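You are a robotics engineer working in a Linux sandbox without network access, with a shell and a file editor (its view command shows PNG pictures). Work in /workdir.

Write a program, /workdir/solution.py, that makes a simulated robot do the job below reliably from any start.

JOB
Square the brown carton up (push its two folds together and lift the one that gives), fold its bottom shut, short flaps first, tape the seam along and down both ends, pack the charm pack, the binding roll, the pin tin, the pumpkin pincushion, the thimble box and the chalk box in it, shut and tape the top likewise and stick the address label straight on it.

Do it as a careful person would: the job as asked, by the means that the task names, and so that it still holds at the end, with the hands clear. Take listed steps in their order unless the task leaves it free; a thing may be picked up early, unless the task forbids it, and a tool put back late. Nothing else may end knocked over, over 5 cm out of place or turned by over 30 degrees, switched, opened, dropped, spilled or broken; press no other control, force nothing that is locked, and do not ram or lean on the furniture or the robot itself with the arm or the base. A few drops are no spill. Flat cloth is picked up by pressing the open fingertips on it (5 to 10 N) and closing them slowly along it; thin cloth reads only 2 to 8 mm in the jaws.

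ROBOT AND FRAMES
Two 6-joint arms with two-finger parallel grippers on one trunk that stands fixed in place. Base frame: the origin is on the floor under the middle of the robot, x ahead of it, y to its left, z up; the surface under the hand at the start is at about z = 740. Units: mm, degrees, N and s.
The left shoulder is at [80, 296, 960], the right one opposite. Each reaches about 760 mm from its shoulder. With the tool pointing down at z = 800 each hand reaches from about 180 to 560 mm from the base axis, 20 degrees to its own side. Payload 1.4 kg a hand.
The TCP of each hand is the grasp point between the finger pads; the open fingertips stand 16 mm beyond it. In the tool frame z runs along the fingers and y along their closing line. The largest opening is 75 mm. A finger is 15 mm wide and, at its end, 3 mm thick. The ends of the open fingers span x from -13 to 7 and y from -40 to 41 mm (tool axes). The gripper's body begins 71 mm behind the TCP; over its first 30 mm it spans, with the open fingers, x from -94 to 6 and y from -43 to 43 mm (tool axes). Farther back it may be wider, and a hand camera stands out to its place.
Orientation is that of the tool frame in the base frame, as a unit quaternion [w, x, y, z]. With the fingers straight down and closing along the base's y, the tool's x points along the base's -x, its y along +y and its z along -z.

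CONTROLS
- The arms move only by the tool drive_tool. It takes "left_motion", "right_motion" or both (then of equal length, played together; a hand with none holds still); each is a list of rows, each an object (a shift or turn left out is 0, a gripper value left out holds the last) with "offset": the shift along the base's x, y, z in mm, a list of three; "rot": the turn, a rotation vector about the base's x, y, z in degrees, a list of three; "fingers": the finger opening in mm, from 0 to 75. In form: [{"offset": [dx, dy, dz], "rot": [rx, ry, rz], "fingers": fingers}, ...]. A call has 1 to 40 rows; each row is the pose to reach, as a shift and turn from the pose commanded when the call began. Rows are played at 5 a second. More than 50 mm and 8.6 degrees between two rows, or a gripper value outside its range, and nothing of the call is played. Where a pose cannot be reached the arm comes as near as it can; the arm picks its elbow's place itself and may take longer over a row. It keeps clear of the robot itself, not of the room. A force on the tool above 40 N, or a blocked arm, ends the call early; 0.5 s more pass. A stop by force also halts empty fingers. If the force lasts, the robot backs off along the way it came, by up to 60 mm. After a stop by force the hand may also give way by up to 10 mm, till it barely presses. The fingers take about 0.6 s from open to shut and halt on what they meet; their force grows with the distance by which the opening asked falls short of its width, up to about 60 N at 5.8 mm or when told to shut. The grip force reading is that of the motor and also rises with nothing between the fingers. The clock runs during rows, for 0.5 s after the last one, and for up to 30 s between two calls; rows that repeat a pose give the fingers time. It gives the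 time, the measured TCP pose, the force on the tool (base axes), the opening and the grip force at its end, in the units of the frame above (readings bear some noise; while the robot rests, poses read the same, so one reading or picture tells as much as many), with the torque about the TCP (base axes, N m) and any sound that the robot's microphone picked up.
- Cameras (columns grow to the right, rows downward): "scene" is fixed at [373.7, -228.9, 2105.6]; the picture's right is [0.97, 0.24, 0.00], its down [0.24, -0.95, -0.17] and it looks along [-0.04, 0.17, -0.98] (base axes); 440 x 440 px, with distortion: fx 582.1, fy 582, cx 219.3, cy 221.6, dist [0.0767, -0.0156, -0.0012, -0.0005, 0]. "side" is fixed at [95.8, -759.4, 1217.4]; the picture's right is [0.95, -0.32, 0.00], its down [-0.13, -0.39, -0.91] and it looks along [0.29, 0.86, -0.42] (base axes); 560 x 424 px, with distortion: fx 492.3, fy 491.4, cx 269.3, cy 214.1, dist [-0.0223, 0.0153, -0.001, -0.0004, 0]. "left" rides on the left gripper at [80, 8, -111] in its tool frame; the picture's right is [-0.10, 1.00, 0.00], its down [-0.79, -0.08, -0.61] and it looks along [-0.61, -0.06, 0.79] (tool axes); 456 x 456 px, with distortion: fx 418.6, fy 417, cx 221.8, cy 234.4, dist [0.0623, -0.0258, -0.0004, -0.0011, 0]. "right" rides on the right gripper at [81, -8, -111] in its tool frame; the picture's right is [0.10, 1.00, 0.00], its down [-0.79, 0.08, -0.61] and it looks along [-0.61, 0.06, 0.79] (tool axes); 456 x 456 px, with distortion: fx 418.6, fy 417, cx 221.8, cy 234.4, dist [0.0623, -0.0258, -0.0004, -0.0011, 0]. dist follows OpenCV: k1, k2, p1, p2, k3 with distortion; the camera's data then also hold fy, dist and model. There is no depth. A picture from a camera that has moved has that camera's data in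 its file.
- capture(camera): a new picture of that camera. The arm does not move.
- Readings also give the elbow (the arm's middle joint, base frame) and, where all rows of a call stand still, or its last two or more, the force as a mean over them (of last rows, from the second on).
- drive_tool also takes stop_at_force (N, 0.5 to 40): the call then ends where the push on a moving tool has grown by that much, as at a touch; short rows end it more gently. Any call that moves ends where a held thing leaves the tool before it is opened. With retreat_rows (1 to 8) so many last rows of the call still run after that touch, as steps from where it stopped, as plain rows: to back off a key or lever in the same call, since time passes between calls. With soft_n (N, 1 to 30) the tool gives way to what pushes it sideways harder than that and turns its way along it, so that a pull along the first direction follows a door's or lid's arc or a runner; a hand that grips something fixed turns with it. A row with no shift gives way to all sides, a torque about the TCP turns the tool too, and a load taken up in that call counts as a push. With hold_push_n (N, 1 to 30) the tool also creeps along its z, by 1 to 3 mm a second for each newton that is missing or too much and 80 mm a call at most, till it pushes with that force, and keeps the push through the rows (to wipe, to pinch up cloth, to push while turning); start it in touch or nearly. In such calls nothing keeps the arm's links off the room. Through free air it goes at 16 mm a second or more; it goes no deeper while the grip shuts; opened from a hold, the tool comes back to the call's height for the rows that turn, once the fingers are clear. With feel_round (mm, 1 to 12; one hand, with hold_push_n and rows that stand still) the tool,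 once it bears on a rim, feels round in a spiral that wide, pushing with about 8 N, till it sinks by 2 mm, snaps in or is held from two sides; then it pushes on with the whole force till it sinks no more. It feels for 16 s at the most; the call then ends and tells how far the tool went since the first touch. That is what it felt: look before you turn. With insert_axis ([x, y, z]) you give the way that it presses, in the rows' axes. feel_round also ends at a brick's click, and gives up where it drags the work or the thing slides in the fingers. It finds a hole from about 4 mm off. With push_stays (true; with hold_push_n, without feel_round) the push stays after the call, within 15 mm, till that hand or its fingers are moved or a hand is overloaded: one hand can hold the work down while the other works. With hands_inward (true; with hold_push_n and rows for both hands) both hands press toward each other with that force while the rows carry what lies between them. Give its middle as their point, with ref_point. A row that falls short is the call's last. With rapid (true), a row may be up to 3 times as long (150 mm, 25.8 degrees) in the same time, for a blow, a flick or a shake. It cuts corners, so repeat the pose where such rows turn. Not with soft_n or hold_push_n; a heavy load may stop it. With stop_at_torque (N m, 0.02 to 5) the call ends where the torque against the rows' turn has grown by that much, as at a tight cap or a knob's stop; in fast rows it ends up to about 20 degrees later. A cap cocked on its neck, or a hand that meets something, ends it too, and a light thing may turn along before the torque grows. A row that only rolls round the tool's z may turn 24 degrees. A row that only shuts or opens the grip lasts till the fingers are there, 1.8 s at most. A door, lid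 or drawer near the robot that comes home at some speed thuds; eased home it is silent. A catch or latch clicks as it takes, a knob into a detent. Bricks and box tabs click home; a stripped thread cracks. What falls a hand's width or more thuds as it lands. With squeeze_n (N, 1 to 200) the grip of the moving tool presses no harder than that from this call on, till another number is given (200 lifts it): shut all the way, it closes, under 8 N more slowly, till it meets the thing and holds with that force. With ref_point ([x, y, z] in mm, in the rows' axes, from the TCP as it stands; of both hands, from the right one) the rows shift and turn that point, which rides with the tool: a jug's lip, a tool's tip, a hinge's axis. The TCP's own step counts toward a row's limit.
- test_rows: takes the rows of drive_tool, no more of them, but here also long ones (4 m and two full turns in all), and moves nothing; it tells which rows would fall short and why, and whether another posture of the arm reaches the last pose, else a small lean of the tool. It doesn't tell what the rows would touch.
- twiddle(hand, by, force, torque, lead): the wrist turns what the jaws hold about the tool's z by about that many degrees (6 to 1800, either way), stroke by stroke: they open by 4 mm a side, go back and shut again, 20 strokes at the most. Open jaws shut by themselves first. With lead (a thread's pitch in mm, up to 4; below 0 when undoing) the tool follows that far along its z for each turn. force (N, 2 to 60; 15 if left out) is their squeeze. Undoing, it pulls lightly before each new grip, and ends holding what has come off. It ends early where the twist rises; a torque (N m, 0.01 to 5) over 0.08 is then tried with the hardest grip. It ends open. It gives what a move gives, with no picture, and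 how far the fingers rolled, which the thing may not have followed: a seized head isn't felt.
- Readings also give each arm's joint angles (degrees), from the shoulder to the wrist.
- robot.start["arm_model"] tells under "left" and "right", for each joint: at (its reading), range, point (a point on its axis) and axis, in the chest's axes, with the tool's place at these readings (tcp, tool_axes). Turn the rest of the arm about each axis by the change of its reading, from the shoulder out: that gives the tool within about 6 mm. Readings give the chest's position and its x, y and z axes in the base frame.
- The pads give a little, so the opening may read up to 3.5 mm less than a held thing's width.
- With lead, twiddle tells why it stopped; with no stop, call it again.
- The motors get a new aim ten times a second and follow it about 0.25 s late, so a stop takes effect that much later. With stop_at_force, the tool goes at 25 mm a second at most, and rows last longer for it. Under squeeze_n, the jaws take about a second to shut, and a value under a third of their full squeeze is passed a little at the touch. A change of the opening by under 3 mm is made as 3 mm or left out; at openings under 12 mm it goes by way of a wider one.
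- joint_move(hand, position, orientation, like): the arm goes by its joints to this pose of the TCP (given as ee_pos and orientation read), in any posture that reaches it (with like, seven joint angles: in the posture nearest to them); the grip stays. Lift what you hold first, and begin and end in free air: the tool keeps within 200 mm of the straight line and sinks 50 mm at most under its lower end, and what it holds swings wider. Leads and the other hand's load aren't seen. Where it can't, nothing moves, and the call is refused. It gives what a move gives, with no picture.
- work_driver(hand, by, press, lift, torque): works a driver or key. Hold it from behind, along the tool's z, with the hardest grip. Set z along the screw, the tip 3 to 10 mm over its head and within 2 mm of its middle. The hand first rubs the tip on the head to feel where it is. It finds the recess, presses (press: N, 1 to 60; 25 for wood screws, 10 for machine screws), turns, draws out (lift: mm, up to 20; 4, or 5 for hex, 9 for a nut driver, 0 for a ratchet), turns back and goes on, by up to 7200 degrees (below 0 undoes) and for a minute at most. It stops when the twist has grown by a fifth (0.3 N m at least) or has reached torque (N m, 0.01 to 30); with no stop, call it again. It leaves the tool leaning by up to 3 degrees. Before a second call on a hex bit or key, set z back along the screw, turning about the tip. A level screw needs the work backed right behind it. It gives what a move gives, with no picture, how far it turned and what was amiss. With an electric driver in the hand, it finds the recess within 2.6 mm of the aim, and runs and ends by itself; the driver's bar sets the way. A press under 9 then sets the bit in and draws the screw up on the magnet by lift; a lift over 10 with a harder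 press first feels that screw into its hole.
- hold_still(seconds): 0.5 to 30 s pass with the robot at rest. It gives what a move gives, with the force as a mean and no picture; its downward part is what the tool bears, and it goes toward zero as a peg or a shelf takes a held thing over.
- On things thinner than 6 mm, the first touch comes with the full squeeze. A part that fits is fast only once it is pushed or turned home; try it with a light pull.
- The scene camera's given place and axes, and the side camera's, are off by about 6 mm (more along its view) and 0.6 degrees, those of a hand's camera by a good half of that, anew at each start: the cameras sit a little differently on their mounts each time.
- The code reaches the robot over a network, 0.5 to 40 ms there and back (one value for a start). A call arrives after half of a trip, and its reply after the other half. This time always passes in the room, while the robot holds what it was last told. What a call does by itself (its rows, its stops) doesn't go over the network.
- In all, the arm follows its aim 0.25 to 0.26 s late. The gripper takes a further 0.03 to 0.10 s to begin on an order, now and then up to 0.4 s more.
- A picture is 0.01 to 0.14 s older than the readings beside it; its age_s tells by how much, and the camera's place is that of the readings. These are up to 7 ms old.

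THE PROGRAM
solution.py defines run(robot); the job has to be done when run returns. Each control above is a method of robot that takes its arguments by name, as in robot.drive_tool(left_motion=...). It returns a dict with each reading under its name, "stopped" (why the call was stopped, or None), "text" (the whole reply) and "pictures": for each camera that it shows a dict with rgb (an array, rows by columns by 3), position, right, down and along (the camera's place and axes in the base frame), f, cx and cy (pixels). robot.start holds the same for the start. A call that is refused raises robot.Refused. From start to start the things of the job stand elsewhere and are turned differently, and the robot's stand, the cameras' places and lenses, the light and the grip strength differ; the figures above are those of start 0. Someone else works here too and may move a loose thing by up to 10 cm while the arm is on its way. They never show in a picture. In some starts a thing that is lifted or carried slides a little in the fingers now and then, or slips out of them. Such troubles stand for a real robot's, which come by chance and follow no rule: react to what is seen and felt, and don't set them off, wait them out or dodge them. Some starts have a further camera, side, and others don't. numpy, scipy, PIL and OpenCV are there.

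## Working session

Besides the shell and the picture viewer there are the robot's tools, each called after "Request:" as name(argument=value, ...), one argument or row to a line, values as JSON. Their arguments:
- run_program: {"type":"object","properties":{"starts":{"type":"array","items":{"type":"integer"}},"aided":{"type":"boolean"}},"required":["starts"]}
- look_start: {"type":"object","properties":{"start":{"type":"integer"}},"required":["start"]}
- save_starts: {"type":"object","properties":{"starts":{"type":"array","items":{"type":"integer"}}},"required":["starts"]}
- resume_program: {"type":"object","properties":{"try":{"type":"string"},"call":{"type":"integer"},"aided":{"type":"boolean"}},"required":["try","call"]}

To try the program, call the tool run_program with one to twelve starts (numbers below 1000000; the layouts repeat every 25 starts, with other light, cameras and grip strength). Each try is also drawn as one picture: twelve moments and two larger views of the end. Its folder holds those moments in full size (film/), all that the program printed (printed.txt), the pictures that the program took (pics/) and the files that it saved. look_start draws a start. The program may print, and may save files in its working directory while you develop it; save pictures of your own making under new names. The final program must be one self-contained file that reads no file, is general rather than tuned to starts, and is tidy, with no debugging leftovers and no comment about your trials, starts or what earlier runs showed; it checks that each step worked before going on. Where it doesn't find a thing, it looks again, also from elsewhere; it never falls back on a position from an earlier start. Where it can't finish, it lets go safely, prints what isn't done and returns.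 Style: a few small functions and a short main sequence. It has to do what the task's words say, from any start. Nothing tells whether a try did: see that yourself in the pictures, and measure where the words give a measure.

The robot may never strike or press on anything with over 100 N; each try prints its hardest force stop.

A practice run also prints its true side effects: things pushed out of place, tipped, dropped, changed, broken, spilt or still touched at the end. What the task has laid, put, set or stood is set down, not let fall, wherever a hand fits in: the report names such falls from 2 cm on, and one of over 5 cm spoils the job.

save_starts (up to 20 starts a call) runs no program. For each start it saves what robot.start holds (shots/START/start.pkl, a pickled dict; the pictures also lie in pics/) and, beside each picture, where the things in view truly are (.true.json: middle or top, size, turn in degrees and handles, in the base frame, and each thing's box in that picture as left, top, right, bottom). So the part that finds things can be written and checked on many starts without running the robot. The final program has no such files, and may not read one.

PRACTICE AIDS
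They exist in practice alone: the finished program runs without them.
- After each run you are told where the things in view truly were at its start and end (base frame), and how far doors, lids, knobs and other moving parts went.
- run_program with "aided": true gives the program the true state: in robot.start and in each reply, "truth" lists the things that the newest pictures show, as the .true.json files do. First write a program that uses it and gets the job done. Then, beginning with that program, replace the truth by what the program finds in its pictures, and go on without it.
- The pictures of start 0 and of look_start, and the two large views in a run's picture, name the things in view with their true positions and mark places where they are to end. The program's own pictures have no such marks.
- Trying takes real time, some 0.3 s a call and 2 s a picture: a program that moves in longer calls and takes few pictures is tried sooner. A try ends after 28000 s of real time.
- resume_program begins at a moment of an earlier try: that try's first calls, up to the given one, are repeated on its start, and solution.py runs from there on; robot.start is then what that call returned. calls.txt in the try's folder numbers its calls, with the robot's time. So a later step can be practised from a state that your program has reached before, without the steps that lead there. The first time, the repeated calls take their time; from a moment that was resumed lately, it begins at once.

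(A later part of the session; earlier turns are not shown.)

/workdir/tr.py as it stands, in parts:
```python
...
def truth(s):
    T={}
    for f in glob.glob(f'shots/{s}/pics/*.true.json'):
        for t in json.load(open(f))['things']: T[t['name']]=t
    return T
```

View /workdir/v/a.png

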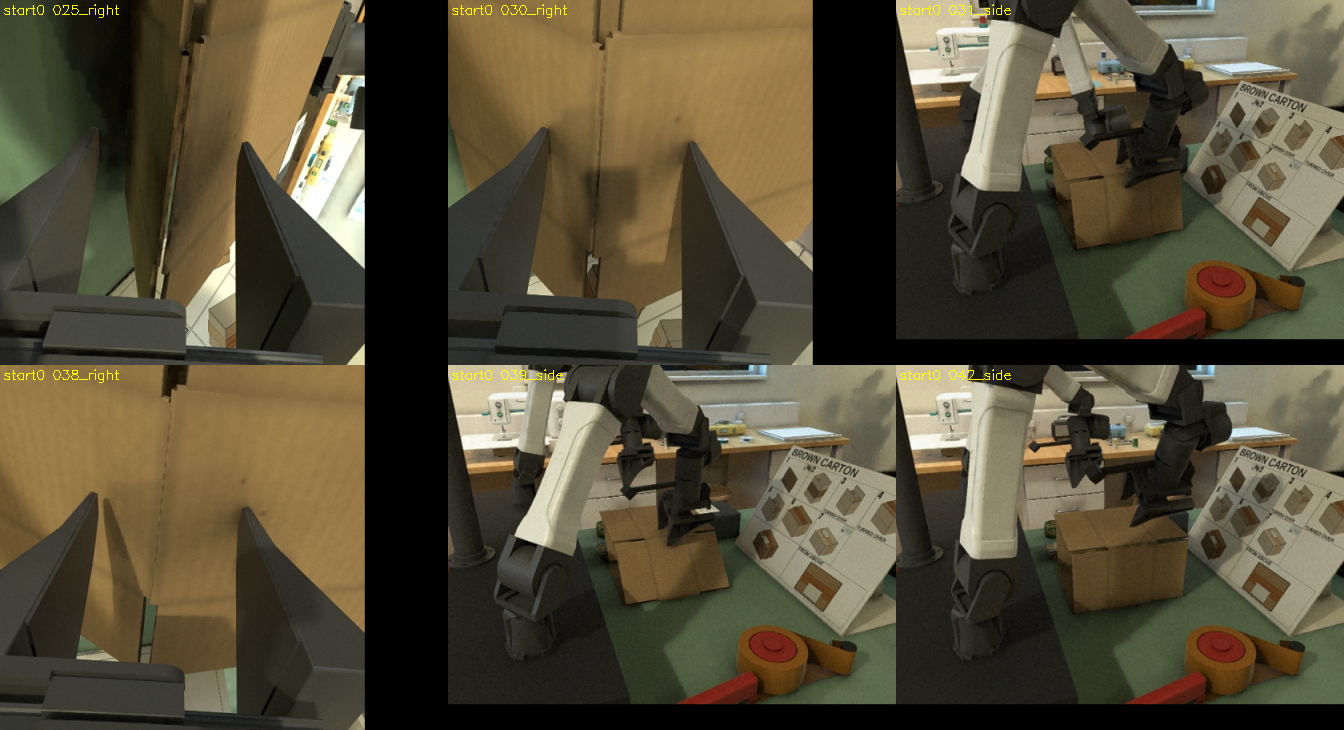

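```bash
cd /workdir && ls && cat src/base.py && cat src/dev.py && cat mk show
```

```text
__pycache__
ba0.py
ba1.py
cam.py
exp
grid.py
mk
mont.py
pics
runs
shots
show
solution.py
src
start0
tr.py
v
import math
import re

import cv2
import numpy as np
from scipy.spatial.transform import Rotation

TABLE = 740.0
X, Y, Z = np.eye(3)
SIDE = {"left": 1.0, "right": -1.0}
LIMITS = np.array([[-148, 173], [-88, 118], [2, 175], [-88, 88], [2, 178], [-118, 118]], float)
SAG = np.array([0, 0.055, 0.07, 0.3, 0.9, 0])  # degrees for each N m at a joint
STIFFNESS = np.radians([80, 80, 80, 10, 10, 10])  # N m for each degree that a motor trails its aim


class Failed(Exception):
    """A step could not be done."""


# ---------------------------------------------------------------- geometry

def vec(*a):
    return np.array(a, float)


def norm(v):
    return float(np.linalg.norm(v))


def unit(v):
    return np.asarray(v, float) / norm(v)


def wrap(deg, period=360.0):
    return (deg + period / 2) % period - period / 2


def cos(deg):
    return np.cos(np.radians(deg))


def sin(deg):
    return np.sin(np.radians(deg))


def heading(v):
    return math.degrees(math.atan2(v[1], v[0]))


def rotmat(v):
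    return cv2.Rodrigues(np.radians(np.asarray(v, float)))[0]


def rotvec(R):
    return np.degrees(Rotation.from_matrix(R).as_rotvec())


class Pose:
    """A place and an orientation; pose * pose chains them and pose * points moves points."""

    def __init__(self, p=(0, 0, 0), R=None):
        self.p = np.array(p, float)
        self.R = np.eye(3) if R is None else R

    def __mul__(self, other):
        if isinstance(other, Pose):
            return Pose(self.p + self.R @ other.p, self.R @ other.R)
        return np.asarray(other, float) @ self.R.T + self.p

    def __add__(self, shift):
        return Pose(self.p + shift, self.R)

    def inv(self):
        return Pose(-self.R.T @ self.p, self.R.T)

    def toward(self, other, share):
        return Pose(self.p + share * (other.p - self.p), rotmat(share * rotvec(other.R @ self.R.T)) @ self.R)

    def gap(self, other):
        """Millimetres and degrees to another pose."""
        return norm(other.p - self.p), norm(rotvec(other.R @ self.R.T))


def axes(along, camera_side):
    """Tool axes with the fingers along one direction and the camera toward another."""
    z = unit(along)
    x = unit(camera_side - z * np.dot(camera_side, z))
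    return np.column_stack([x, np.cross(z, x), z])


DOWN = axes(-Z, -X)


# ---------------------------------------------------------------- arm model

def joints(hand, pose):
    """Joint angles for a pose, and by how many degrees they keep inside their ranges."""
    s, R = SIDE[hand], pose.R
    w = pose.p - 166.3 * R[:, 2] - 44.0 * R[:, 0] - vec(60, 300 * s, 960)
    az = math.atan2(w[1], w[0])
    c, n = math.cos(az), math.sin(az)
    A = np.array([[c, n, 0], [-n, c, 0], [0, 0, 1]]) @ R
    yaw = math.asin(max(-1.0, min(1.0, A[1, 2])))
    pitch = math.atan2(-A[2, 2], A[0, 2])
    roll = math.atan2(A[1, 0], A[1, 1])
    r = math.hypot(w[0], w[1]) - 20 - 74 * math.cos(pitch)
    h = w[2] + 74 * math.sin(pitch)
    reach = math.hypot(r, h)
    d = min(max(reach, 20.0), 516.0)
    shoulder = math.atan2(r, h) - math.acos((264 ** 2 + d * d - 252.24 ** 2) / (528 * d))
    elbow = math.pi - math.acos((264 ** 2 + 252.24 ** 2 - d * d) / (528 * 252.24)) + 0.24017
    q = np.degrees([-s * az, shoulder, elbow, pitch + math.pi / 2 - shoulder - elbow,
                    math.pi / 2 + s * yaw, -s * roll])
    return q, min((q - LIMITS[:, 0]).min(), (LIMITS[:, 1] - q).min(), 515 - reach)


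def forward(hand, q):
    """The tool's pose at these joint angles, and each joint's point and axis."""
    s = SIDE[hand]
    links = ((vec(60, 300 * s, 960), -s * Z, q[0]), (20 * X, Y, q[1]), (264 * Z, Y, q[2] - 90),
             (vec(245, 0, 60), Y, q[3]), (74 * X, s * Z, q[4] - 90), (0 * X, -s * X, q[5]))
    p, R, points, hinges = np.zeros(3), np.eye(3), [], []
    for shift, axis, angle in links:
        p = p + R @ shift
        points.append(p)
        hinges.append(R @ axis)
        R = R @ rotmat(axis * angle)
    tool = Pose(p + R @ vec(166.3, 0, -44), R @ np.column_stack([-Z, Y, X]))
    return tool, np.array(points), np.array(hinges)


def sag(hand, q):
    """How far each joint gives under the arm's own weight."""
    tool, P, A = forward(hand, q)
    centres = np.array([(P[1] + P[2]) / 2, (P[2] + P[3]) / 2, P[4], P[4] + 20 * tool.R[:, 2], P[4] + 80 * tool.R[:, 2]])
    weights = vec(1.3, 0.9, 0.45, 0.35, 0.6) * 9.81e-3
    moments = np.array([weights[max(j - 1, 0):] @ (centres[max(j - 1, 0):] - P[j]) for j in range(6)])
    return SAG * (moments[:, 0] * A[:, 1] - moments[:, 1] * A[:, 0])


class Arm:
    """One arm, with the errors between what its motors read and where it truly is."""

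    def __init__(self, name):
        self.name = name
        self.errors = np.zeros(15)  # joint offsets, base shift, camera shift, camera turn
        self.push = np.zeros(3)  # the force that the tool is to exert
        self.point = vec(0, 0, 16)  # where on the tool it does so
        self.load = (0.0, np.zeros(3))  # the weight carried, and where on the tool

    def true(self, read):
        q = joints(self.name, read)[0]
        return forward(self.name, q + self.errors[:6] + sag(self.name, q))[0] + self.errors[6:9]

    def angles(self, pose):
        q = joints(self.name, pose + -self.errors[6:9])[0] - self.errors[:6]
        return q - sag(self.name, q)

    def command(self, pose, push):
        """The motor angles to aim at for the soft arm to stand at a pose while it pushes."""
        q = self.angles(pose)
        tool, P, A = forward(self.name, q)
        moments = np.cross(tool * self.point - P, push) + np.cross(tool * self.load[1] - P, Z * self.load[0])
        torques = (moments * A).sum(1) / 1000
        return q + torques / STIFFNESS + torques * SAG

    def margin(self, pose):
        q, room = joints(self.name, pose + -self.errors[6:9])
        q = q - self.errors[:6]
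        return min(room, (q - LIMITS[:, 0]).min(), (LIMITS[:, 1] - q).min())

    def update(self, reply):
        w, x, y, z = reply[self.name + "_orientation"]
        self.read = Pose(reply[self.name + "_ee_pos"], Rotation.from_quat([x, y, z, w]).as_matrix())
        self.force = np.array(reply[self.name + "_wrist_force"])
        self.width = reply[self.name + "_gripper_width"]

    @property
    def pose(self):
        return self.true(self.read)


class Rig:
    """The robot, driven in true poses."""

    def __init__(self, robot):
        self.robot = robot
        self.left, self.right = Arm("left"), Arm("right")
        self.arms = {"left": self.left, "right": self.right}
        self.fixed = {name: np.zeros(6) for name in robot.start["pictures"] if name not in SIDE}
        self.note(robot.start)
        for arm in self.arms.values():
            arm.aim, arm.goal = arm.read, arm.pose

    def note(self, reply):
        self.reply = reply
        for arm in self.arms.values():
            arm.update(reply)

    def play(self, tracks, fingers=None, **options):
        """Plays rows of (pose, push) for each hand; tells whether all of them were played."""
        count = len(next(iter(tracks.values())))
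        for first in range(0, count, 40):
            motions, aims = {}, {}
            for name, track in tracks.items():
                arm = self.arms[name]
                aims[name] = [forward(name, arm.command(*row))[0] for row in track[first:first + 40]]
                rows = [{"offset": (a.p - arm.aim.p).tolist(), "rot": rotvec(a.R @ arm.aim.R.T).tolist()} for a in aims[name]]
                if fingers and name in fingers:
                    rows[0]["fingers"] = float(fingers[name])
                motions[name + "_motion"] = rows
            self.note(self.robot.drive_tool(**motions, **options))
            short = re.search(r"as far as the arm can: rows? (\d+)", self.reply["text"])
            last = int(short.group(1)) - 1 if short else len(rows) - 1
            for name, track in tracks.items():
                arm = self.arms[name]
                arm.aim, (arm.goal, arm.push) = aims[name][last], track[first + last]
                if self.reply["stopped"]:
                    arm.aim, arm.goal, arm.push = arm.read, arm.pose, np.zeros(3)
            if short or self.reply["stopped"]:
                return False
        return True

    def move(self, speed=150, spin=36, fingers=None, push=None, rest=1, **goals):
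        """Moves the hands in straight lines through their waypoints, in step; a new push builds up on the first leg."""
        ways = {name: goals.pop(name) for name in SIDE if name in goals}
        ways = {name: [self.arms[name].goal] + (w if isinstance(w, list) else [w]) for name, w in ways.items()}
        pushes = {name: (self.arms[name].push, (push or {}).get(name, np.zeros(3))) for name in ways}
        tracks = {name: [] for name in ways}
        for k in range(1, max(map(len, ways.values()))):
            legs = {name: (w[min(k - 1, len(w) - 1)], w[min(k, len(w) - 1)]) for name, w in ways.items()}
            far, angle = np.max([a.gap(b) for a, b in legs.values()], axis=0)
            change = max(norm(b - a) for a, b in pushes.values()) if k == 1 else 0
            rows = max(1, math.ceil(5 * max(far / speed, angle / spin) + change / 4 - 0.01))
            for name, (a, b) in legs.items():
                old, new = pushes[name]
                tracks[name] += [(a.toward(b, s), new if k > 1 else old + s * (new - old)) for s in np.arange(1, rows + 1) / rows]
        return self.play({name: t + t[-1:] * rest for name, t in tracks.items()}, fingers, **goals)

    def swing(self, fingers=None, speed=220, spin=38, **goals):
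        """Moves the hands to their goals by turning each joint evenly."""
        spans = {name: (self.arms[name].angles(self.arms[name].goal), self.arms[name].angles(g)) for name, g in goals.items()}
        rows = 2
        while True:
            tracks = {name: [forward(name, q)[0] for q in np.linspace(a, b, rows + 1)] for name, (a, b) in spans.items()}
            far, angle = np.max([a.gap(b) for t in tracks.values() for a, b in zip(t, t[1:])], axis=0)
            haste = 5 * max(far / speed, angle / spin)
            if haste <= 1:
                break
            rows = math.ceil(rows * haste)
        return self.play({name: [(self.arms[name].true(p), np.zeros(3)) for p in t[1:] + t[-1:]] for name, t in tracks.items()}, fingers)

    def grip(self, rows=2, squeeze=None, **widths):
        options = {} if squeeze is None else {"squeeze_n": squeeze}
        return self.play({name: [(self.arms[name].goal, self.arms[name].push)] * rows for name in widths}, widths, **options)

import pickle
np.set_printoptions(precision=1, suppress=True, linewidth=200)
_LOG = open('log.txt', 'w') if __name__ != 'x' else None
def log(*a):
    print(*a, file=_LOG, flush=True)
def tape_up(robot):
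    orig = robot.drive_tool
    class P:
        n = 0; g = None
        def __getattr__(s, k):
            f = getattr(robot, k)
            if k in ('start', 'Refused'): return f
            def call(**kw):
                keep(P.g) if P.g else 0
                r = f(**kw); P.n += 1
                odd = [l for l in r['text'].split('\n') if not l.startswith(('t:', 'left_', 'right_', 'chest', 'left joints', 'right joints', 'taken', 'truth'))]
                if odd or r['stopped']: log('  #%d' % P.n, k, r['stopped'], odd)
                return r
            return call
    return P()
def dev0(robot):
    g = Rig(tape_up(robot))
    g.fixed = {'scene': vec(1.98+3,.21-2.5,-.03,-.13,-.37,.07), 'side': vec(-1.74+3,-.21-2.5,-1.1,-.02,.3,.17)}
    g.left.errors = vec(-.34,.5,.42,2.96,-.21,1.16, 13.15+3,4.59-2.5,8.8, 1.55,.39,-3.66,.01,-.08,0)
    g.right.errors = vec(-.64,.2,-.5,-3.4,-3.81,-.8, -17.5+1.5,-4.29-2.5,9, -7.3,4.06,1.,.14,.16,-.17)
    g.T = {}; g.pics = []; g.rec = []
    for a in g.arms.values(): a.goal = a.pose
    resume(g)
    return g
SHORT = {'brown carton': 'box'}
def snap(g, *cams, tag='', show=('brown carton',)):
    seen = {}
    for c in cams:
        r = g.robot.capture(camera=c)
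        p = dict(r['pictures'][c]); p['name'] = c
        cam = Pose(p['position'], np.column_stack([p['right'], p['down'], p['along']]))
        if c in SIDE:
            a = g.arms[c]; rel = a.read.inv() * cam
            cam = a.pose * Pose(rel.p + a.errors[9:12], rotmat(a.errors[12:]) @ rel.R); p['tcp'] = (a.pose.p, a.pose.R)
        else: cam = Pose(cam.p + g.fixed[c][:3], rotmat(g.fixed[c][3:]) @ cam.R)
        p['position'] = cam.p; p['right'], p['down'], p['along'] = cam.R.T
        p['hands'] = {h: (m.pose.p, m.pose.R, m.width) for h, m in g.arms.items()}; p['truth'] = r.get('truth'); p['tag'] = tag
        g.pics.append(p)
        seen.update({t['name']: t for t in r.get('truth', [])})
    pickle.dump(g.pics, open('pics.pkl', 'wb'))
    state(g, tag, seen, show)
def state(g, tag='', seen=None, show=('brown carton',)):
    seen = seen or {t['name']: t for t in g.reply.get('truth', [])}
    g.T.update(seen)
    g.rec.append(dict(n=type(g.robot).n, tag=tag, reply={k: v for k, v in g.reply.items() if k != 'pictures'}, seen=seen, **{h: dict(aim=joints(h, m.aim)[0], read=joints(h, m.read)[0], pose=(m.pose.p, m.pose.R), goal=(m.goal.p, m.goal.R), push=m.push) for h, m in g.arms.items()}))
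    pickle.dump(g.rec, open('rec.pkl', 'wb'))
    o = []
    for n, t in sorted(seen.items()):
        if 'now' in t: o.append(''.join(w[0] for w in n.split()[2:]).upper().replace('F', 'f', 0)[:2] + '=%d' % t['now'])
        elif n in show: o.append('%s%s y%d t%d' % (n.split()[-1], np.array(t['centre'], int), t['yaw'], t['tilt']))
    a = ' | '.join('%s %s e%s F%s w%.0f' % (h[0], np.round(m.pose.p).astype(int), np.round(m.pose.p - m.goal.p).astype(int), np.round(m.force).astype(int), m.width) for h, m in g.arms.items())
    log('#%d' % type(g.robot).n, tag, a, '\n      ', ' '.join(o))

import base64, io
RESUME = None
_ST = open('states.bin', 'wb')
class _Pk(pickle.Pickler):
    def persistent_id(s, o):
        if type(o).__module__ == Pose.__module__ and not isinstance(o, type): return (type(o).__name__, dict(o.__dict__))
class _Up(pickle.Unpickler):
    def persistent_load(s, i):
        o = globals()[i[0]].__new__(globals()[i[0]]); o.__dict__.update(i[1]); return o
def keep(g):
    b = io.BytesIO()
    _Pk(b).dump(({h: dict(a.__dict__) for h, a in g.arms.items()}, {k: v for k, v in g.__dict__.items() if k not in ('robot', 'arms', 'left', 'right', 'reply', 'pics', 'rec')}))
    pickle.dump((type(g.robot).n, b.getvalue()), _ST); _ST.flush()
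def resume(g):
    P = type(g.robot); P.g = g
    if RESUME:
        P.n = RESUME[0]
        arms, rest = _Up(io.BytesIO(base64.b64decode(RESUME[1]))).load()
        for h, d in arms.items(): g.arms[h].__dict__.update(d)
        g.__dict__.update(rest)
#!/usr/bin/env python3
# mk files... [@run:call]
import sys,pickle,base64,glob,os,py_compile
os.chdir('/workdir')
fs=[a for a in sys.argv[1:] if a[0]!='@']
s=''.join(open(f).read() for f in ['src/base.py','src/dev.py']+fs)
for a in sys.argv[1:]:
    if a[0]=='@':
        r,c=a[1:].split(':'); d=glob.glob(f'runs/{r}*')[0]; f=open(d+'/states.bin','rb'); S={}
        try:
            while 1: n,b=pickle.load(f); S[n]=b
        except EOFError: pass
        s+='\nRESUME = (%s, %r)\n'%(c,base64.b64encode(S[int(c)])); print(d)
open('solution.py','w').write(s); py_compile.compile('solution.py',doraise=True)
#!/bin/bash
# show [cols] [scale] [glob]: log and pictures of the newest run
cd /workdir; R=$(ls -dt runs/*/ | head -1); echo $R; cat $R/log.txt
F=$(ls ${R}pics/${3:-*}.png 2>/dev/null | grep -v '/000_'); [ -n "$F" ] && python3 mont.py v/a.png ${1:-4} ${2:-0.7} $F
```

```bash
cd /workdir && cat exp/sq.py && cat cam.py grid.py tr.py mont.py && ls runs runs/012_start0 && cat runs/012_start0/log.txt | tail -30
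```

```text
def run(robot):
    g = dev0(robot)
    RL = axes(vec(0,-.8,-1), -X); RR = axes(vec(0,.1,-1), Y)
    def atl(*p): return Pose(vec(*p) - RL @ vec(0,0,16), RL)
    def at(*p): return Pose(vec(*p) - RR @ vec(0,0,16), RR)
    x = 325
    g.swing(left=atl(x, 90, 880), right=at(x, -280, 880), fingers=dict(left=0, right=20))
    zl, zr = 743.5, 746.5
    g.move(left=atl(x, 88, 746), right=at(x, -276, zr + 6), speed=80)
    g.move(left=atl(x, 78, zl), right=at(x, -268, zr + 6), push=dict(left=-2*Z)); state(g)
    f = 18
    g.move(left=atl(x, 80, zl), right=at(x, -266, zr + 6), push=dict(left=vec(0,-f,-2-f*.2), right=f*Y)); state(g, 'push%d' % f)
    g.move(right=at(x, -264, zr + 30), push=dict(right=f*Y), speed=30); state(g, 'lift')
    def arc(a, r=140, out=4): return at(x, -121 - r * cos(a) - out, zr + r * sin(a))
    f = 6
    g.move(left=atl(x, 80, zl), right=arc(20), push=dict(left=vec(0,-f,-4), right=f*Y), speed=40); state(g, 'a20')
    g.move(right=arc(30), push=dict(right=f*Y), speed=40); state(g, 'a30')
    g.move(left=atl(x, 80, zl), right=arc(45, 135), push=dict(left=vec(0,-2,-4), right=2*Y), speed=40); state(g, 'a45')
    for a in (60, 75, 90):
        g.move(right=arc(a, 132), speed=60)
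    g.robot.hold_still(seconds=30)
    g.move(right=g.right.goal + -110 * Y, speed=40); state(g, 'release after 30s')
    g.robot.hold_still(seconds=30); g.grip(right=60); state(g, 'after 30s more')
    # straddle the corner
    def strad(a):
        R = axes(vec(0, sin(110 - a / 2 - 30), -cos(110 - a / 2 - 30)), -X)
        return Pose(vec(345, -120 - 140 * cos(a), 746 + 140 * sin(a)) + R[:, 2] * 6, R)
    g.move(right=g.right.goal + vec(0, -30, 30)); g.swing(right=strad(45) + vec(0, -40, 20))
    g.move(right=[strad(40) + vec(0, -40, 0), strad(45)]); snap(g, 'right')
    for a in (70, 90, 105):
        g.move(right=strad(a), push=dict(right=vec(0, 3, -4 if a > 80 else 0)), speed=60); state(g, 'a%d' % a)
    snap(g, 'right', 'side')
    g.move(right=strad(105), push=dict(right=vec(0, 1, -8)))
    g.move(left=[g.left.goal + vec(0, 20, 30), g.left.goal + vec(0, 170, 150)]); state(g, 'left away')
    for a in (120, 135, 145):
        g.move(right=strad(a), push=dict(right=vec(0, 0, -4)), speed=60); state(g, 'a%d' % a)
    snap(g, 'right', 'side')
    g.move(right=[strad(120), strad(100) + 40 * Z, strad(90) + 80 * Z], speed=60)
    snap(g, 'side'); keep(g)
import numpy as np,cv2
def project(p,X):
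    X=np.asarray(X,float); d=X-np.asarray(p['position'])
    z=d@np.asarray(p['along']); x=d@np.asarray(p['right'])/z; y=d@np.asarray(p['down'])/z
    k1,k2,p1,p2,k3=p.get('dist',[0]*5); r=x*x+y*y; s=1+k1*r+k2*r*r+k3*r**3
    u=x*s+2*p1*x*y+p2*(r+2*x*x); v=y*s+p1*(r+2*y*y)+2*p2*x*y
    bad=(z<=1)|(r>1.2)
    u=np.where(bad,-1e4,u*p['f']+p['cx']); v=np.where(bad,-1e4,v*p.get('fy',p['f'])+p['cy'])
    return np.stack([u,v],-1)
def ray(p,uv):
    K=np.array([[p['f'],0,p['cx']],[0,p.get('fy',p['f']),p['cy']],[0,0,1]])
    n=cv2.undistortPoints(np.asarray(uv,float).reshape(-1,1,2),K,np.asarray(p.get('dist',[0]*5),float)).reshape(-1,2)
    d=n[:,:1]*np.asarray(p['right'])+n[:,1:]*np.asarray(p['down'])+np.asarray(p['along'])
    return d/np.linalg.norm(d,axis=1,keepdims=True)
def onz(p,uv,z):
    d=ray(p,uv); o=np.asarray(p['position']); return o+d*((z-o[2])/d[:,2:])
def ortho(p,z,x0,x1,y0,y1,res):
    xs=np.arange(x1,x0,-res); ys=np.arange(y1,y0,-res)
    X,Y=np.meshgrid(xs,ys,indexing='ij')
    uv=project(p,np.stack([X,Y,np.full_like(X,z,dtype=float)],-1)).astype(np.float32)
    return cv2.remap(p['rgb'],uv[...,0],uv[...,1],cv2.INTER_LINEAR)
from cam import *
def gridded(p,z,x0,x1,y0,y1,res,step=20):
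    im=ortho(p,z,x0,x1,y0,y1,res)[:,:,::-1].copy(); o=im.copy()
    for x in range(x0,x1,step): cv2.line(o,(0,round((x1-x)/res)),(9999,round((x1-x)/res)),(255,255,0),1)
    for y in range(y0,y1,step): cv2.line(o,(round((y1-y)/res),0),(round((y1-y)/res),9999),(255,255,0),1)
    im=cv2.addWeighted(im,.6,o,.4,0)
    for x in range(x0,x1,step): cv2.putText(im,str(x),(0,round((x1-x)/res)),0,.4,(0,255,255))
    for y in range(y0,y1,step): cv2.putText(im,str(y),(round((y1-y)/res),12),0,.4,(0,255,255))
    return im
def plane(p,o,a,b,ra,rb,res,step=20):
    A,B=np.meshgrid(np.arange(ra[0],ra[1],res),np.arange(rb[0],rb[1],res))
    uv=project(p,o+A[...,None]*a+B[...,None]*b).astype(np.float32)
    im=cv2.remap(p['rgb'],uv[...,0],uv[...,1],cv2.INTER_CUBIC)[:,:,::-1]; im=(255*(im/255.)**.7).astype(np.uint8).copy(); q=im.copy()
    for x in range(ra[0],ra[1],step): cv2.line(q,(round((x-ra[0])/res),0),(round((x-ra[0])/res),9999),(255,255,0))
    for y in range(rb[0],rb[1],step): cv2.line(q,(0,round((y-rb[0])/res)),(9999,round((y-rb[0])/res)),(255,255,0))
    im=cv2.addWeighted(im,.7,q,.3,0)
    for x in range(ra[0],ra[1],2*step): cv2.putText(im,str(x),(round((x-ra[0])/res),12),0,.4,(0,0,255))
    for y in range(rb[0],rb[1],step): cv2.putText(im,str(y),(0,round((y-rb[0])/res)),0,.4,(0,0,255))
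    return im
def last(name='pics.pkl'):
    import glob,os,pickle
    return pickle.load(open(sorted(glob.glob('runs/*/'+name),key=os.path.getmtime)[-1],'rb'))
import json,glob
def truth(s):
    T={}
    for f in glob.glob(f'shots/{s}/pics/*.true.json'):
        for t in json.load(open(f))['things']: T[t['name']]=t
    return T
import sys,cv2,numpy as np
# mont.py out cols scale files...
out,cols,sc=sys.argv[1],int(sys.argv[2]),float(sys.argv[3]); fs=sys.argv[4:]
ims=[cv2.imread(f) for f in fs]
H=max(i.shape[0] for i in ims);W=max(i.shape[1] for i in ims)
o=[]
for i,f in zip(ims,fs):
    c=np.zeros((H,W,3),np.uint8);c[:i.shape[0],:i.shape[1]]=i
    c=cv2.resize(c,None,fx=sc,fy=sc,interpolation=cv2.INTER_CUBIC if sc>1 else cv2.INTER_AREA)
    p=f.split('/'); cv2.putText(c,(p[1].split('_')[-1]+' ' if p[0]=='runs' else '')+p[-1][:-4],(3,14),0,.45,(0,255,255),1);o.append(c)
while len(o)%cols:o.append(o[0]*0)
cv2.imwrite(out,np.vstack([np.hstack(o[i:i+cols]) for i in range(0,len(o),cols)]))
runs:
003_start0
004_start0
004_start13
005_start0
006_start0
007_start0
008_start0
009_start0
010_start0
011_start0
012_start0

runs/012_start0:
calls.txt
film
film.png
log.txt
pics
pics.pkl
printed.txt
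rec.pkl
solution.py
states.bin
#7 a30 l [327  91 757] e[2 1 1] F[0 6 6] w0 | r [ 328 -248  833] e[3 0 1] F[ 0 -5  0] w20 
       carton[350 -19 743] y-90 t1 BB=0 BW=152 LB=0 LT=0 LW=27 RB=0 RW=27
#8 a45 l [327  92 757] e[2 2 1] F[0 3 5] w0 | r [ 327 -230  856] e[ 2 -8 -1] F[ 0 -5  1] w20 
       carton[350 -19 742] y-91 t0 BB=0 BW=138 LB=0 LT=0 LW=41 RB=0 RW=41
#13 release after 30s l [327  92 757] e[2 2 1] F[0 3 7] w0 | r [ 326 -236  893] e[ 1  0 -1] F[ 1  0 -1] w20 
       carton[350 -20 742] y-91 t0 BW=135 FB=0 LB=0 LT=0 LW=44 RB=0 RW=44
#15 after 30s more l [327  92 757] e[2 2 1] F[1 3 6] w0 | r [ 326 -237  893] e[ 1  0 -1] F[ 0  1 -1] w60 
       carton[350 -20 742] y-91 t0 BW=135 FB=0 LB=0 LT=0 LW=44 RB=0 RW=44
#19  l [327  92 757] e[2 2 1] F[0 3 5] w0 | r [ 343 -213  840] e[-2  1 -2] F[1 0 0] w60 
       carton[350 -20 742] y-91 t0 BB=0 BW=135 LB=0 LW=44 RB=0 RT=0 RW=44
#20 a70 l [327  92 757] e[2 2 1] F[0 3 6] w0 | r [ 344 -158  876] e[-1  6  2] F[ 0 -2 -1] w60 
       carton[350 -20 743] y-91 t0 BB=0 BW=114 LB=0 LW=65 RB=0 RT=0 RW=65
#21 a90 l [327  92 757] e[2 2 1] F[1 4 7] w0 | r [ 348 -116  886] e[3 0 5] F[ 1 -4  4] w60 
       carton[353 -20 743] y-90 t0 BB=0 BW=93 LB=0 LW=86 RB=0 RT=0 RW=86
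#22 a105 l [327  92 757] e[2 2 1] F[1 3 2] w0 | r [347 -78 885] e[2 3 9] F[-2 -4  7] w59 
       carton[352 -23 743] y-90 t1 BW=73 LB=0 LT=4 LW=106 RB=0 RT=0 RW=106
#24  l [327  92 757] e[2 2 1] F[1 3 2] w0 | r [347 -78 885] e[2 3 9] F[-2 -4  7] w59 
       carton[352 -23 743] y-90 t1 BB=0 BW=73 LB=0 LT=4 LW=106 RB=0 RT=0 RW=106
#26 left away l [324 260 906] e[-1  0  0] F[0 0 0] w0 | r [348 -75 881] e[3 6 5] F[0 0 8] w59 
       carton[352 -24 742] y-90 t0 BB=0 BT=0 BW=70 FB=0 FT=0 RB=0 RT=0 RW=109
#27 a120 l [324 260 906] e[-1  0  0] F[-1  0  0] w0 | r [349 -40 864] e[4 8 3] F[-1  0  3] w59 
       carton[352 -24 742] y-90 t0 BB=0 BT=0 BW=52 FB=0 FT=0 RB=0 RT=0 RW=127
#28 a135 l [324 260 906] e[-1  0  0] F[0 0 0] w0 | r [348 -17 856] e[ 3  3 17] F[-1 -4 10] w58 
       carton[354 -17 742] y-91 t0 BB=0 BT=0 BW=45 FB=0 RB=0 RT=0 RW=135
#29 a145 l [324 260 906] e[-1  0  0] F[0 0 0] w0 | r [351   5 857] e[ 6  9 36] F[ 1 -4 17] w61 
       carton[356   6 742] y-92 t0 BB=0 BT=0 BW=45 FB=0 FT=0 RB=0 RT=0 RW=135
#31  l [324 260 906] e[-1  0  0] F[0 0 0] w0 | r [351   5 857] e[ 6  9 36] F[ 1 -4 17] w61 
       carton[356   6 742] y-92 t0 BB=0 BT=0 BW=45 FB=0 RB=0 RT=0 RW=135
#33  l [324 260 906] e[-1  0  0] F[ 0 -1  0] w0 | r [ 346 -116  959] e[ 1  1 -2] F[1 0 0] w61 
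       carton[352 -23 742] y-93 t0 BB=0 BT=0 BW=92 LW=87 RB=0 RT=0 RW=87
```

View /workdir/start0/pics/000_side.png

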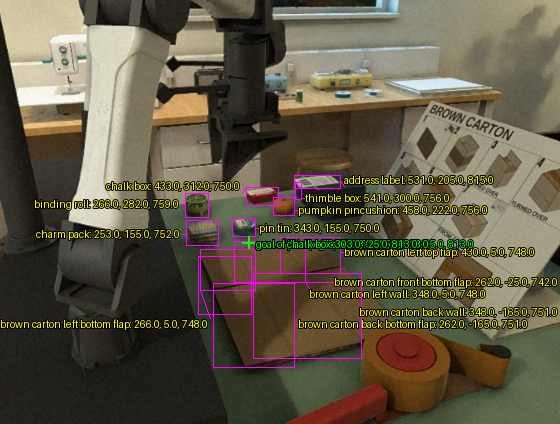

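View /workdir/runs/012_start0/film.png

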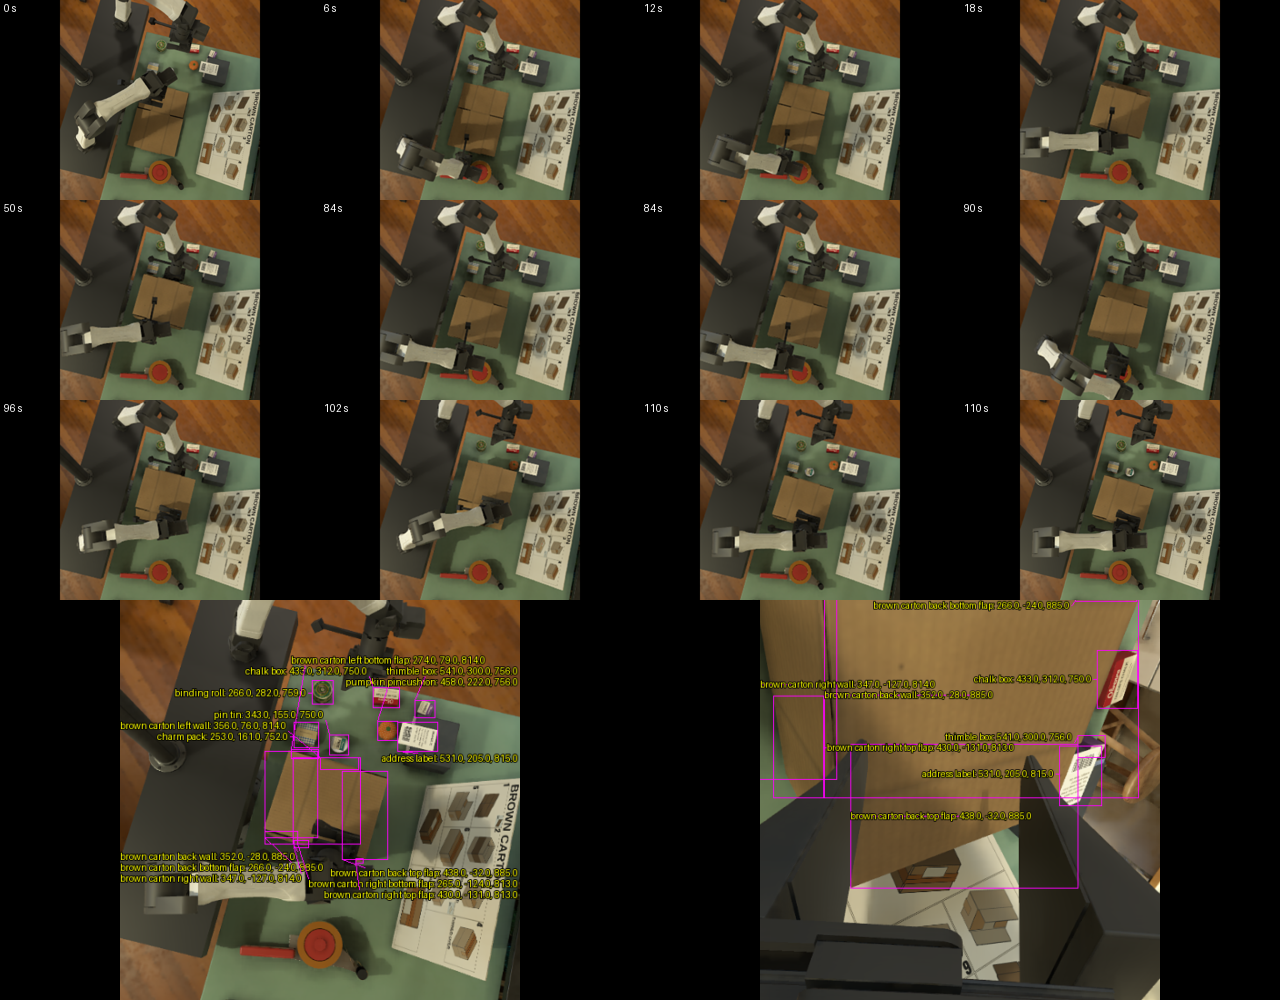

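```bash
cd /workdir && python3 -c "
from tr import *
import json
T=truth(0)
for k,v in T.items(): print(k, {a:b for a,b in v.items() if a not in ('name','box')})
"; cat shots/0/pics/000_scene.true.json | head -c 600
```

```text
brown carton {'centre': [348.0, -25.0, 742.0], 'size': [200.0, 101.0, 4.0], 'yaw': -90.0, 'tilt': 0, 'foot_top_z': [740.0, 743.0]}
charm pack {'centre': [253.0, 155.0, 752.0], 'size': [55.0, 55.0, 24.0], 'yaw': -90.0, 'tilt': 0, 'foot_top_z': [740.0, 764.0]}
brown carton inside {'top': [303.0, -25.0, 813.0], 'size': [188.0, 128.0], 'yaw': -90.0}
binding roll {'centre': [266.0, 282.0, 759.0], 'size': [52.0, 51.0, 38.0], 'yaw': 173.0, 'tilt': 0, 'foot_top_z': [740.0, 778.0]}
pin tin {'centre': [343.0, 155.0, 750.0], 'size': [50.0, 48.0, 21.0], 'yaw': -90.0, 'tilt': 0, 'foot_top_z': [740.0, 761.0]}
pumpkin pincushion {'centre': [458.0, 222.0, 756.0], 'size': [51.0, 50.0, 32.0], 'yaw': -61.0, 'tilt': 0, 'foot_top_z': [740.0, 772.0]}
thimble box {'centre': [541.0, 300.0, 756.0], 'size': [36.0, 36.0, 32.0], 'yaw': -100.0, 'tilt': 0, 'foot_top_z': [740.0, 772.0]}
chalk box {'centre': [433.0, 312.0, 750.0], 'size': [66.0, 42.0, 20.0], 'yaw': -172.0, 'tilt': 0, 'foot_top_z': [740.0, 760.0]}
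address label {'centre': [531.0, 205.0, 815.0], 'size': [56.0, 90.0, 0.0], 'yaw': -90.0, 'tilt': 0, 'foot_top_z': [814.0, 816.0]}
brown carton left bottom flap {'centre': [266.0, 5.0, 748.0], 'handles': [[238.0, -17.0, 749.0]], 'moves': 'turns', 'axis': [0.0, -1.0, 0.03], 'pivot': [301.0, 5.0, 748.0], 'now': 0.0, 'shut_open': [90.0, 0.0]}
brown carton front bottom flap {'centre': [262.0, -25.0, 742.0], 'handles': [[234.0, 7.0, 742.0]], 'moves': 'turns', 'axis': [0.0, 1.0, 0.0], 'pivot': [297.0, -25.0, 742.0], 'now': 0.0, 'shut_open': [90.0, 0.0]}
brown carton left wall {'centre': [348.0, 5.0, 748.0], 'moves': 'turns', 'axis': [-1.0, 0.0, 0.0], 'pivot': [348.0, -65.0, 749.0], 'now': 2.0, 'shut_open': [90.0, 0.0]}
brown carton back bottom flap {'centre': [262.0, -165.0, 751.0], 'handles': [[234.0, -197.0, 751.0]], 'moves': 'turns', 'axis': [0.0, -1.0, 0.0], 'pivot': [297.0, -165.0, 751.0], 'now': 0.0, 'shut_open': [90.0, 0.0]}
brown carton left top flap {'centre': [430.0, 5.0, 748.0], 'handles': [[458.0, 5.0, 748.0]], 'moves': 'turns', 'axis': [0.0, 1.0, -0.03], 'pivot': [395.0, 5.0, 748.0], 'now': 0.0, 'shut_open': [90.0, 0.0]}
brown carton back wall {'centre': [348.0, -165.0, 751.0], 'moves': 'turns', 'axis': [-1.0, 0.0, 0.0], 'pivot': [348.0, -265.0, 749.0], 'now': 178.0, 'shut_open': [90.0, 0.0]}
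brown carton front top flap {'centre': [434.0, -25.0, 742.0], 'handles': [[462.0, -25.0, 742.0]], 'moves': 'turns', 'axis': [0.0, -1.0, 0.0], 'pivot': [399.0, -25.0, 742.0], 'now': 0.0, 'shut_open': [90.0, 0.0]}
{"time_s": 0.0, "things": [{"name": "brown carton", "centre": [348.0, -25.0, 742.0], "size": [200.0, 101.0, 4.0], "yaw": -90.0, "tilt": 0, "foot_top_z": [740.0, 743.0]}, {"name": "charm pack", "centre": [253.0, 155.0, 752.0], "size": [55.0, 55.0, 24.0], "yaw": -90.0, "tilt": 0, "foot_top_z": [740.0, 764.0], "box": [190, 136, 218, 164]}, {"name": "brown carton inside", "top": [303.0, -25.0, 813.0], "size": [188.0, 128.0], "yaw": -90.0}, {"name": "binding roll", "centre": [266.0, 282.0, 759.0], "size": [52.0, 51.0, 38.0], "yaw": 173.0, "tilt": 0, "foot_top_z": [740.0, 778.0], "box": [211, 88, 23
```

```bash
cd /workdir && ls v/ && ls runs/004_start0/pics | head -80
```

```text
a.png
s0_left.png
s0_right.png
s0_scene.png
s0_side.png
sc_a.png
sc_b.png
000_left.json
000_left.png
000_right.json
000_right.png
000_scene.json
000_scene.png
000_side.json
000_side.png
004_scene.json
004_scene.png
005_side.json
005_side.png
007_left.json
007_left.png
010_left.json
010_left.png
012_left.json
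012_left.png
015_left.json
015_left.png
017_left.json
017_left.png
019_left.json
019_left.png
022_left.json
022_left.png
024_left.json
024_left.png
027_left.json
027_left.png
029_left.json
029_left.png
032_left.json
032_left.png
034_left.json
034_left.png
036_left.json
036_left.png
039_left.json
039_left.png
041_left.json
041_left.png
043_left.json
043_left.png
046_left.json
046_left.png
048_left.json
048_left.png
050_left.json
050_left.png
053_left.json
053_left.png
055_left.json
055_left.png
058_left.json
058_left.png
060_left.json
060_left.png
063_left.json
063_left.png
065_left.json
065_left.png
068_left.json
068_left.png
072_right.json
072_right.png
074_right.json
074_right.png
076_right.json
076_right.png
079_right.json
079_right.png
081_right.json
081_right.png
083_right.json
083_right.png
086_right.json
086_right.png
088_right.json
088_right.png
```

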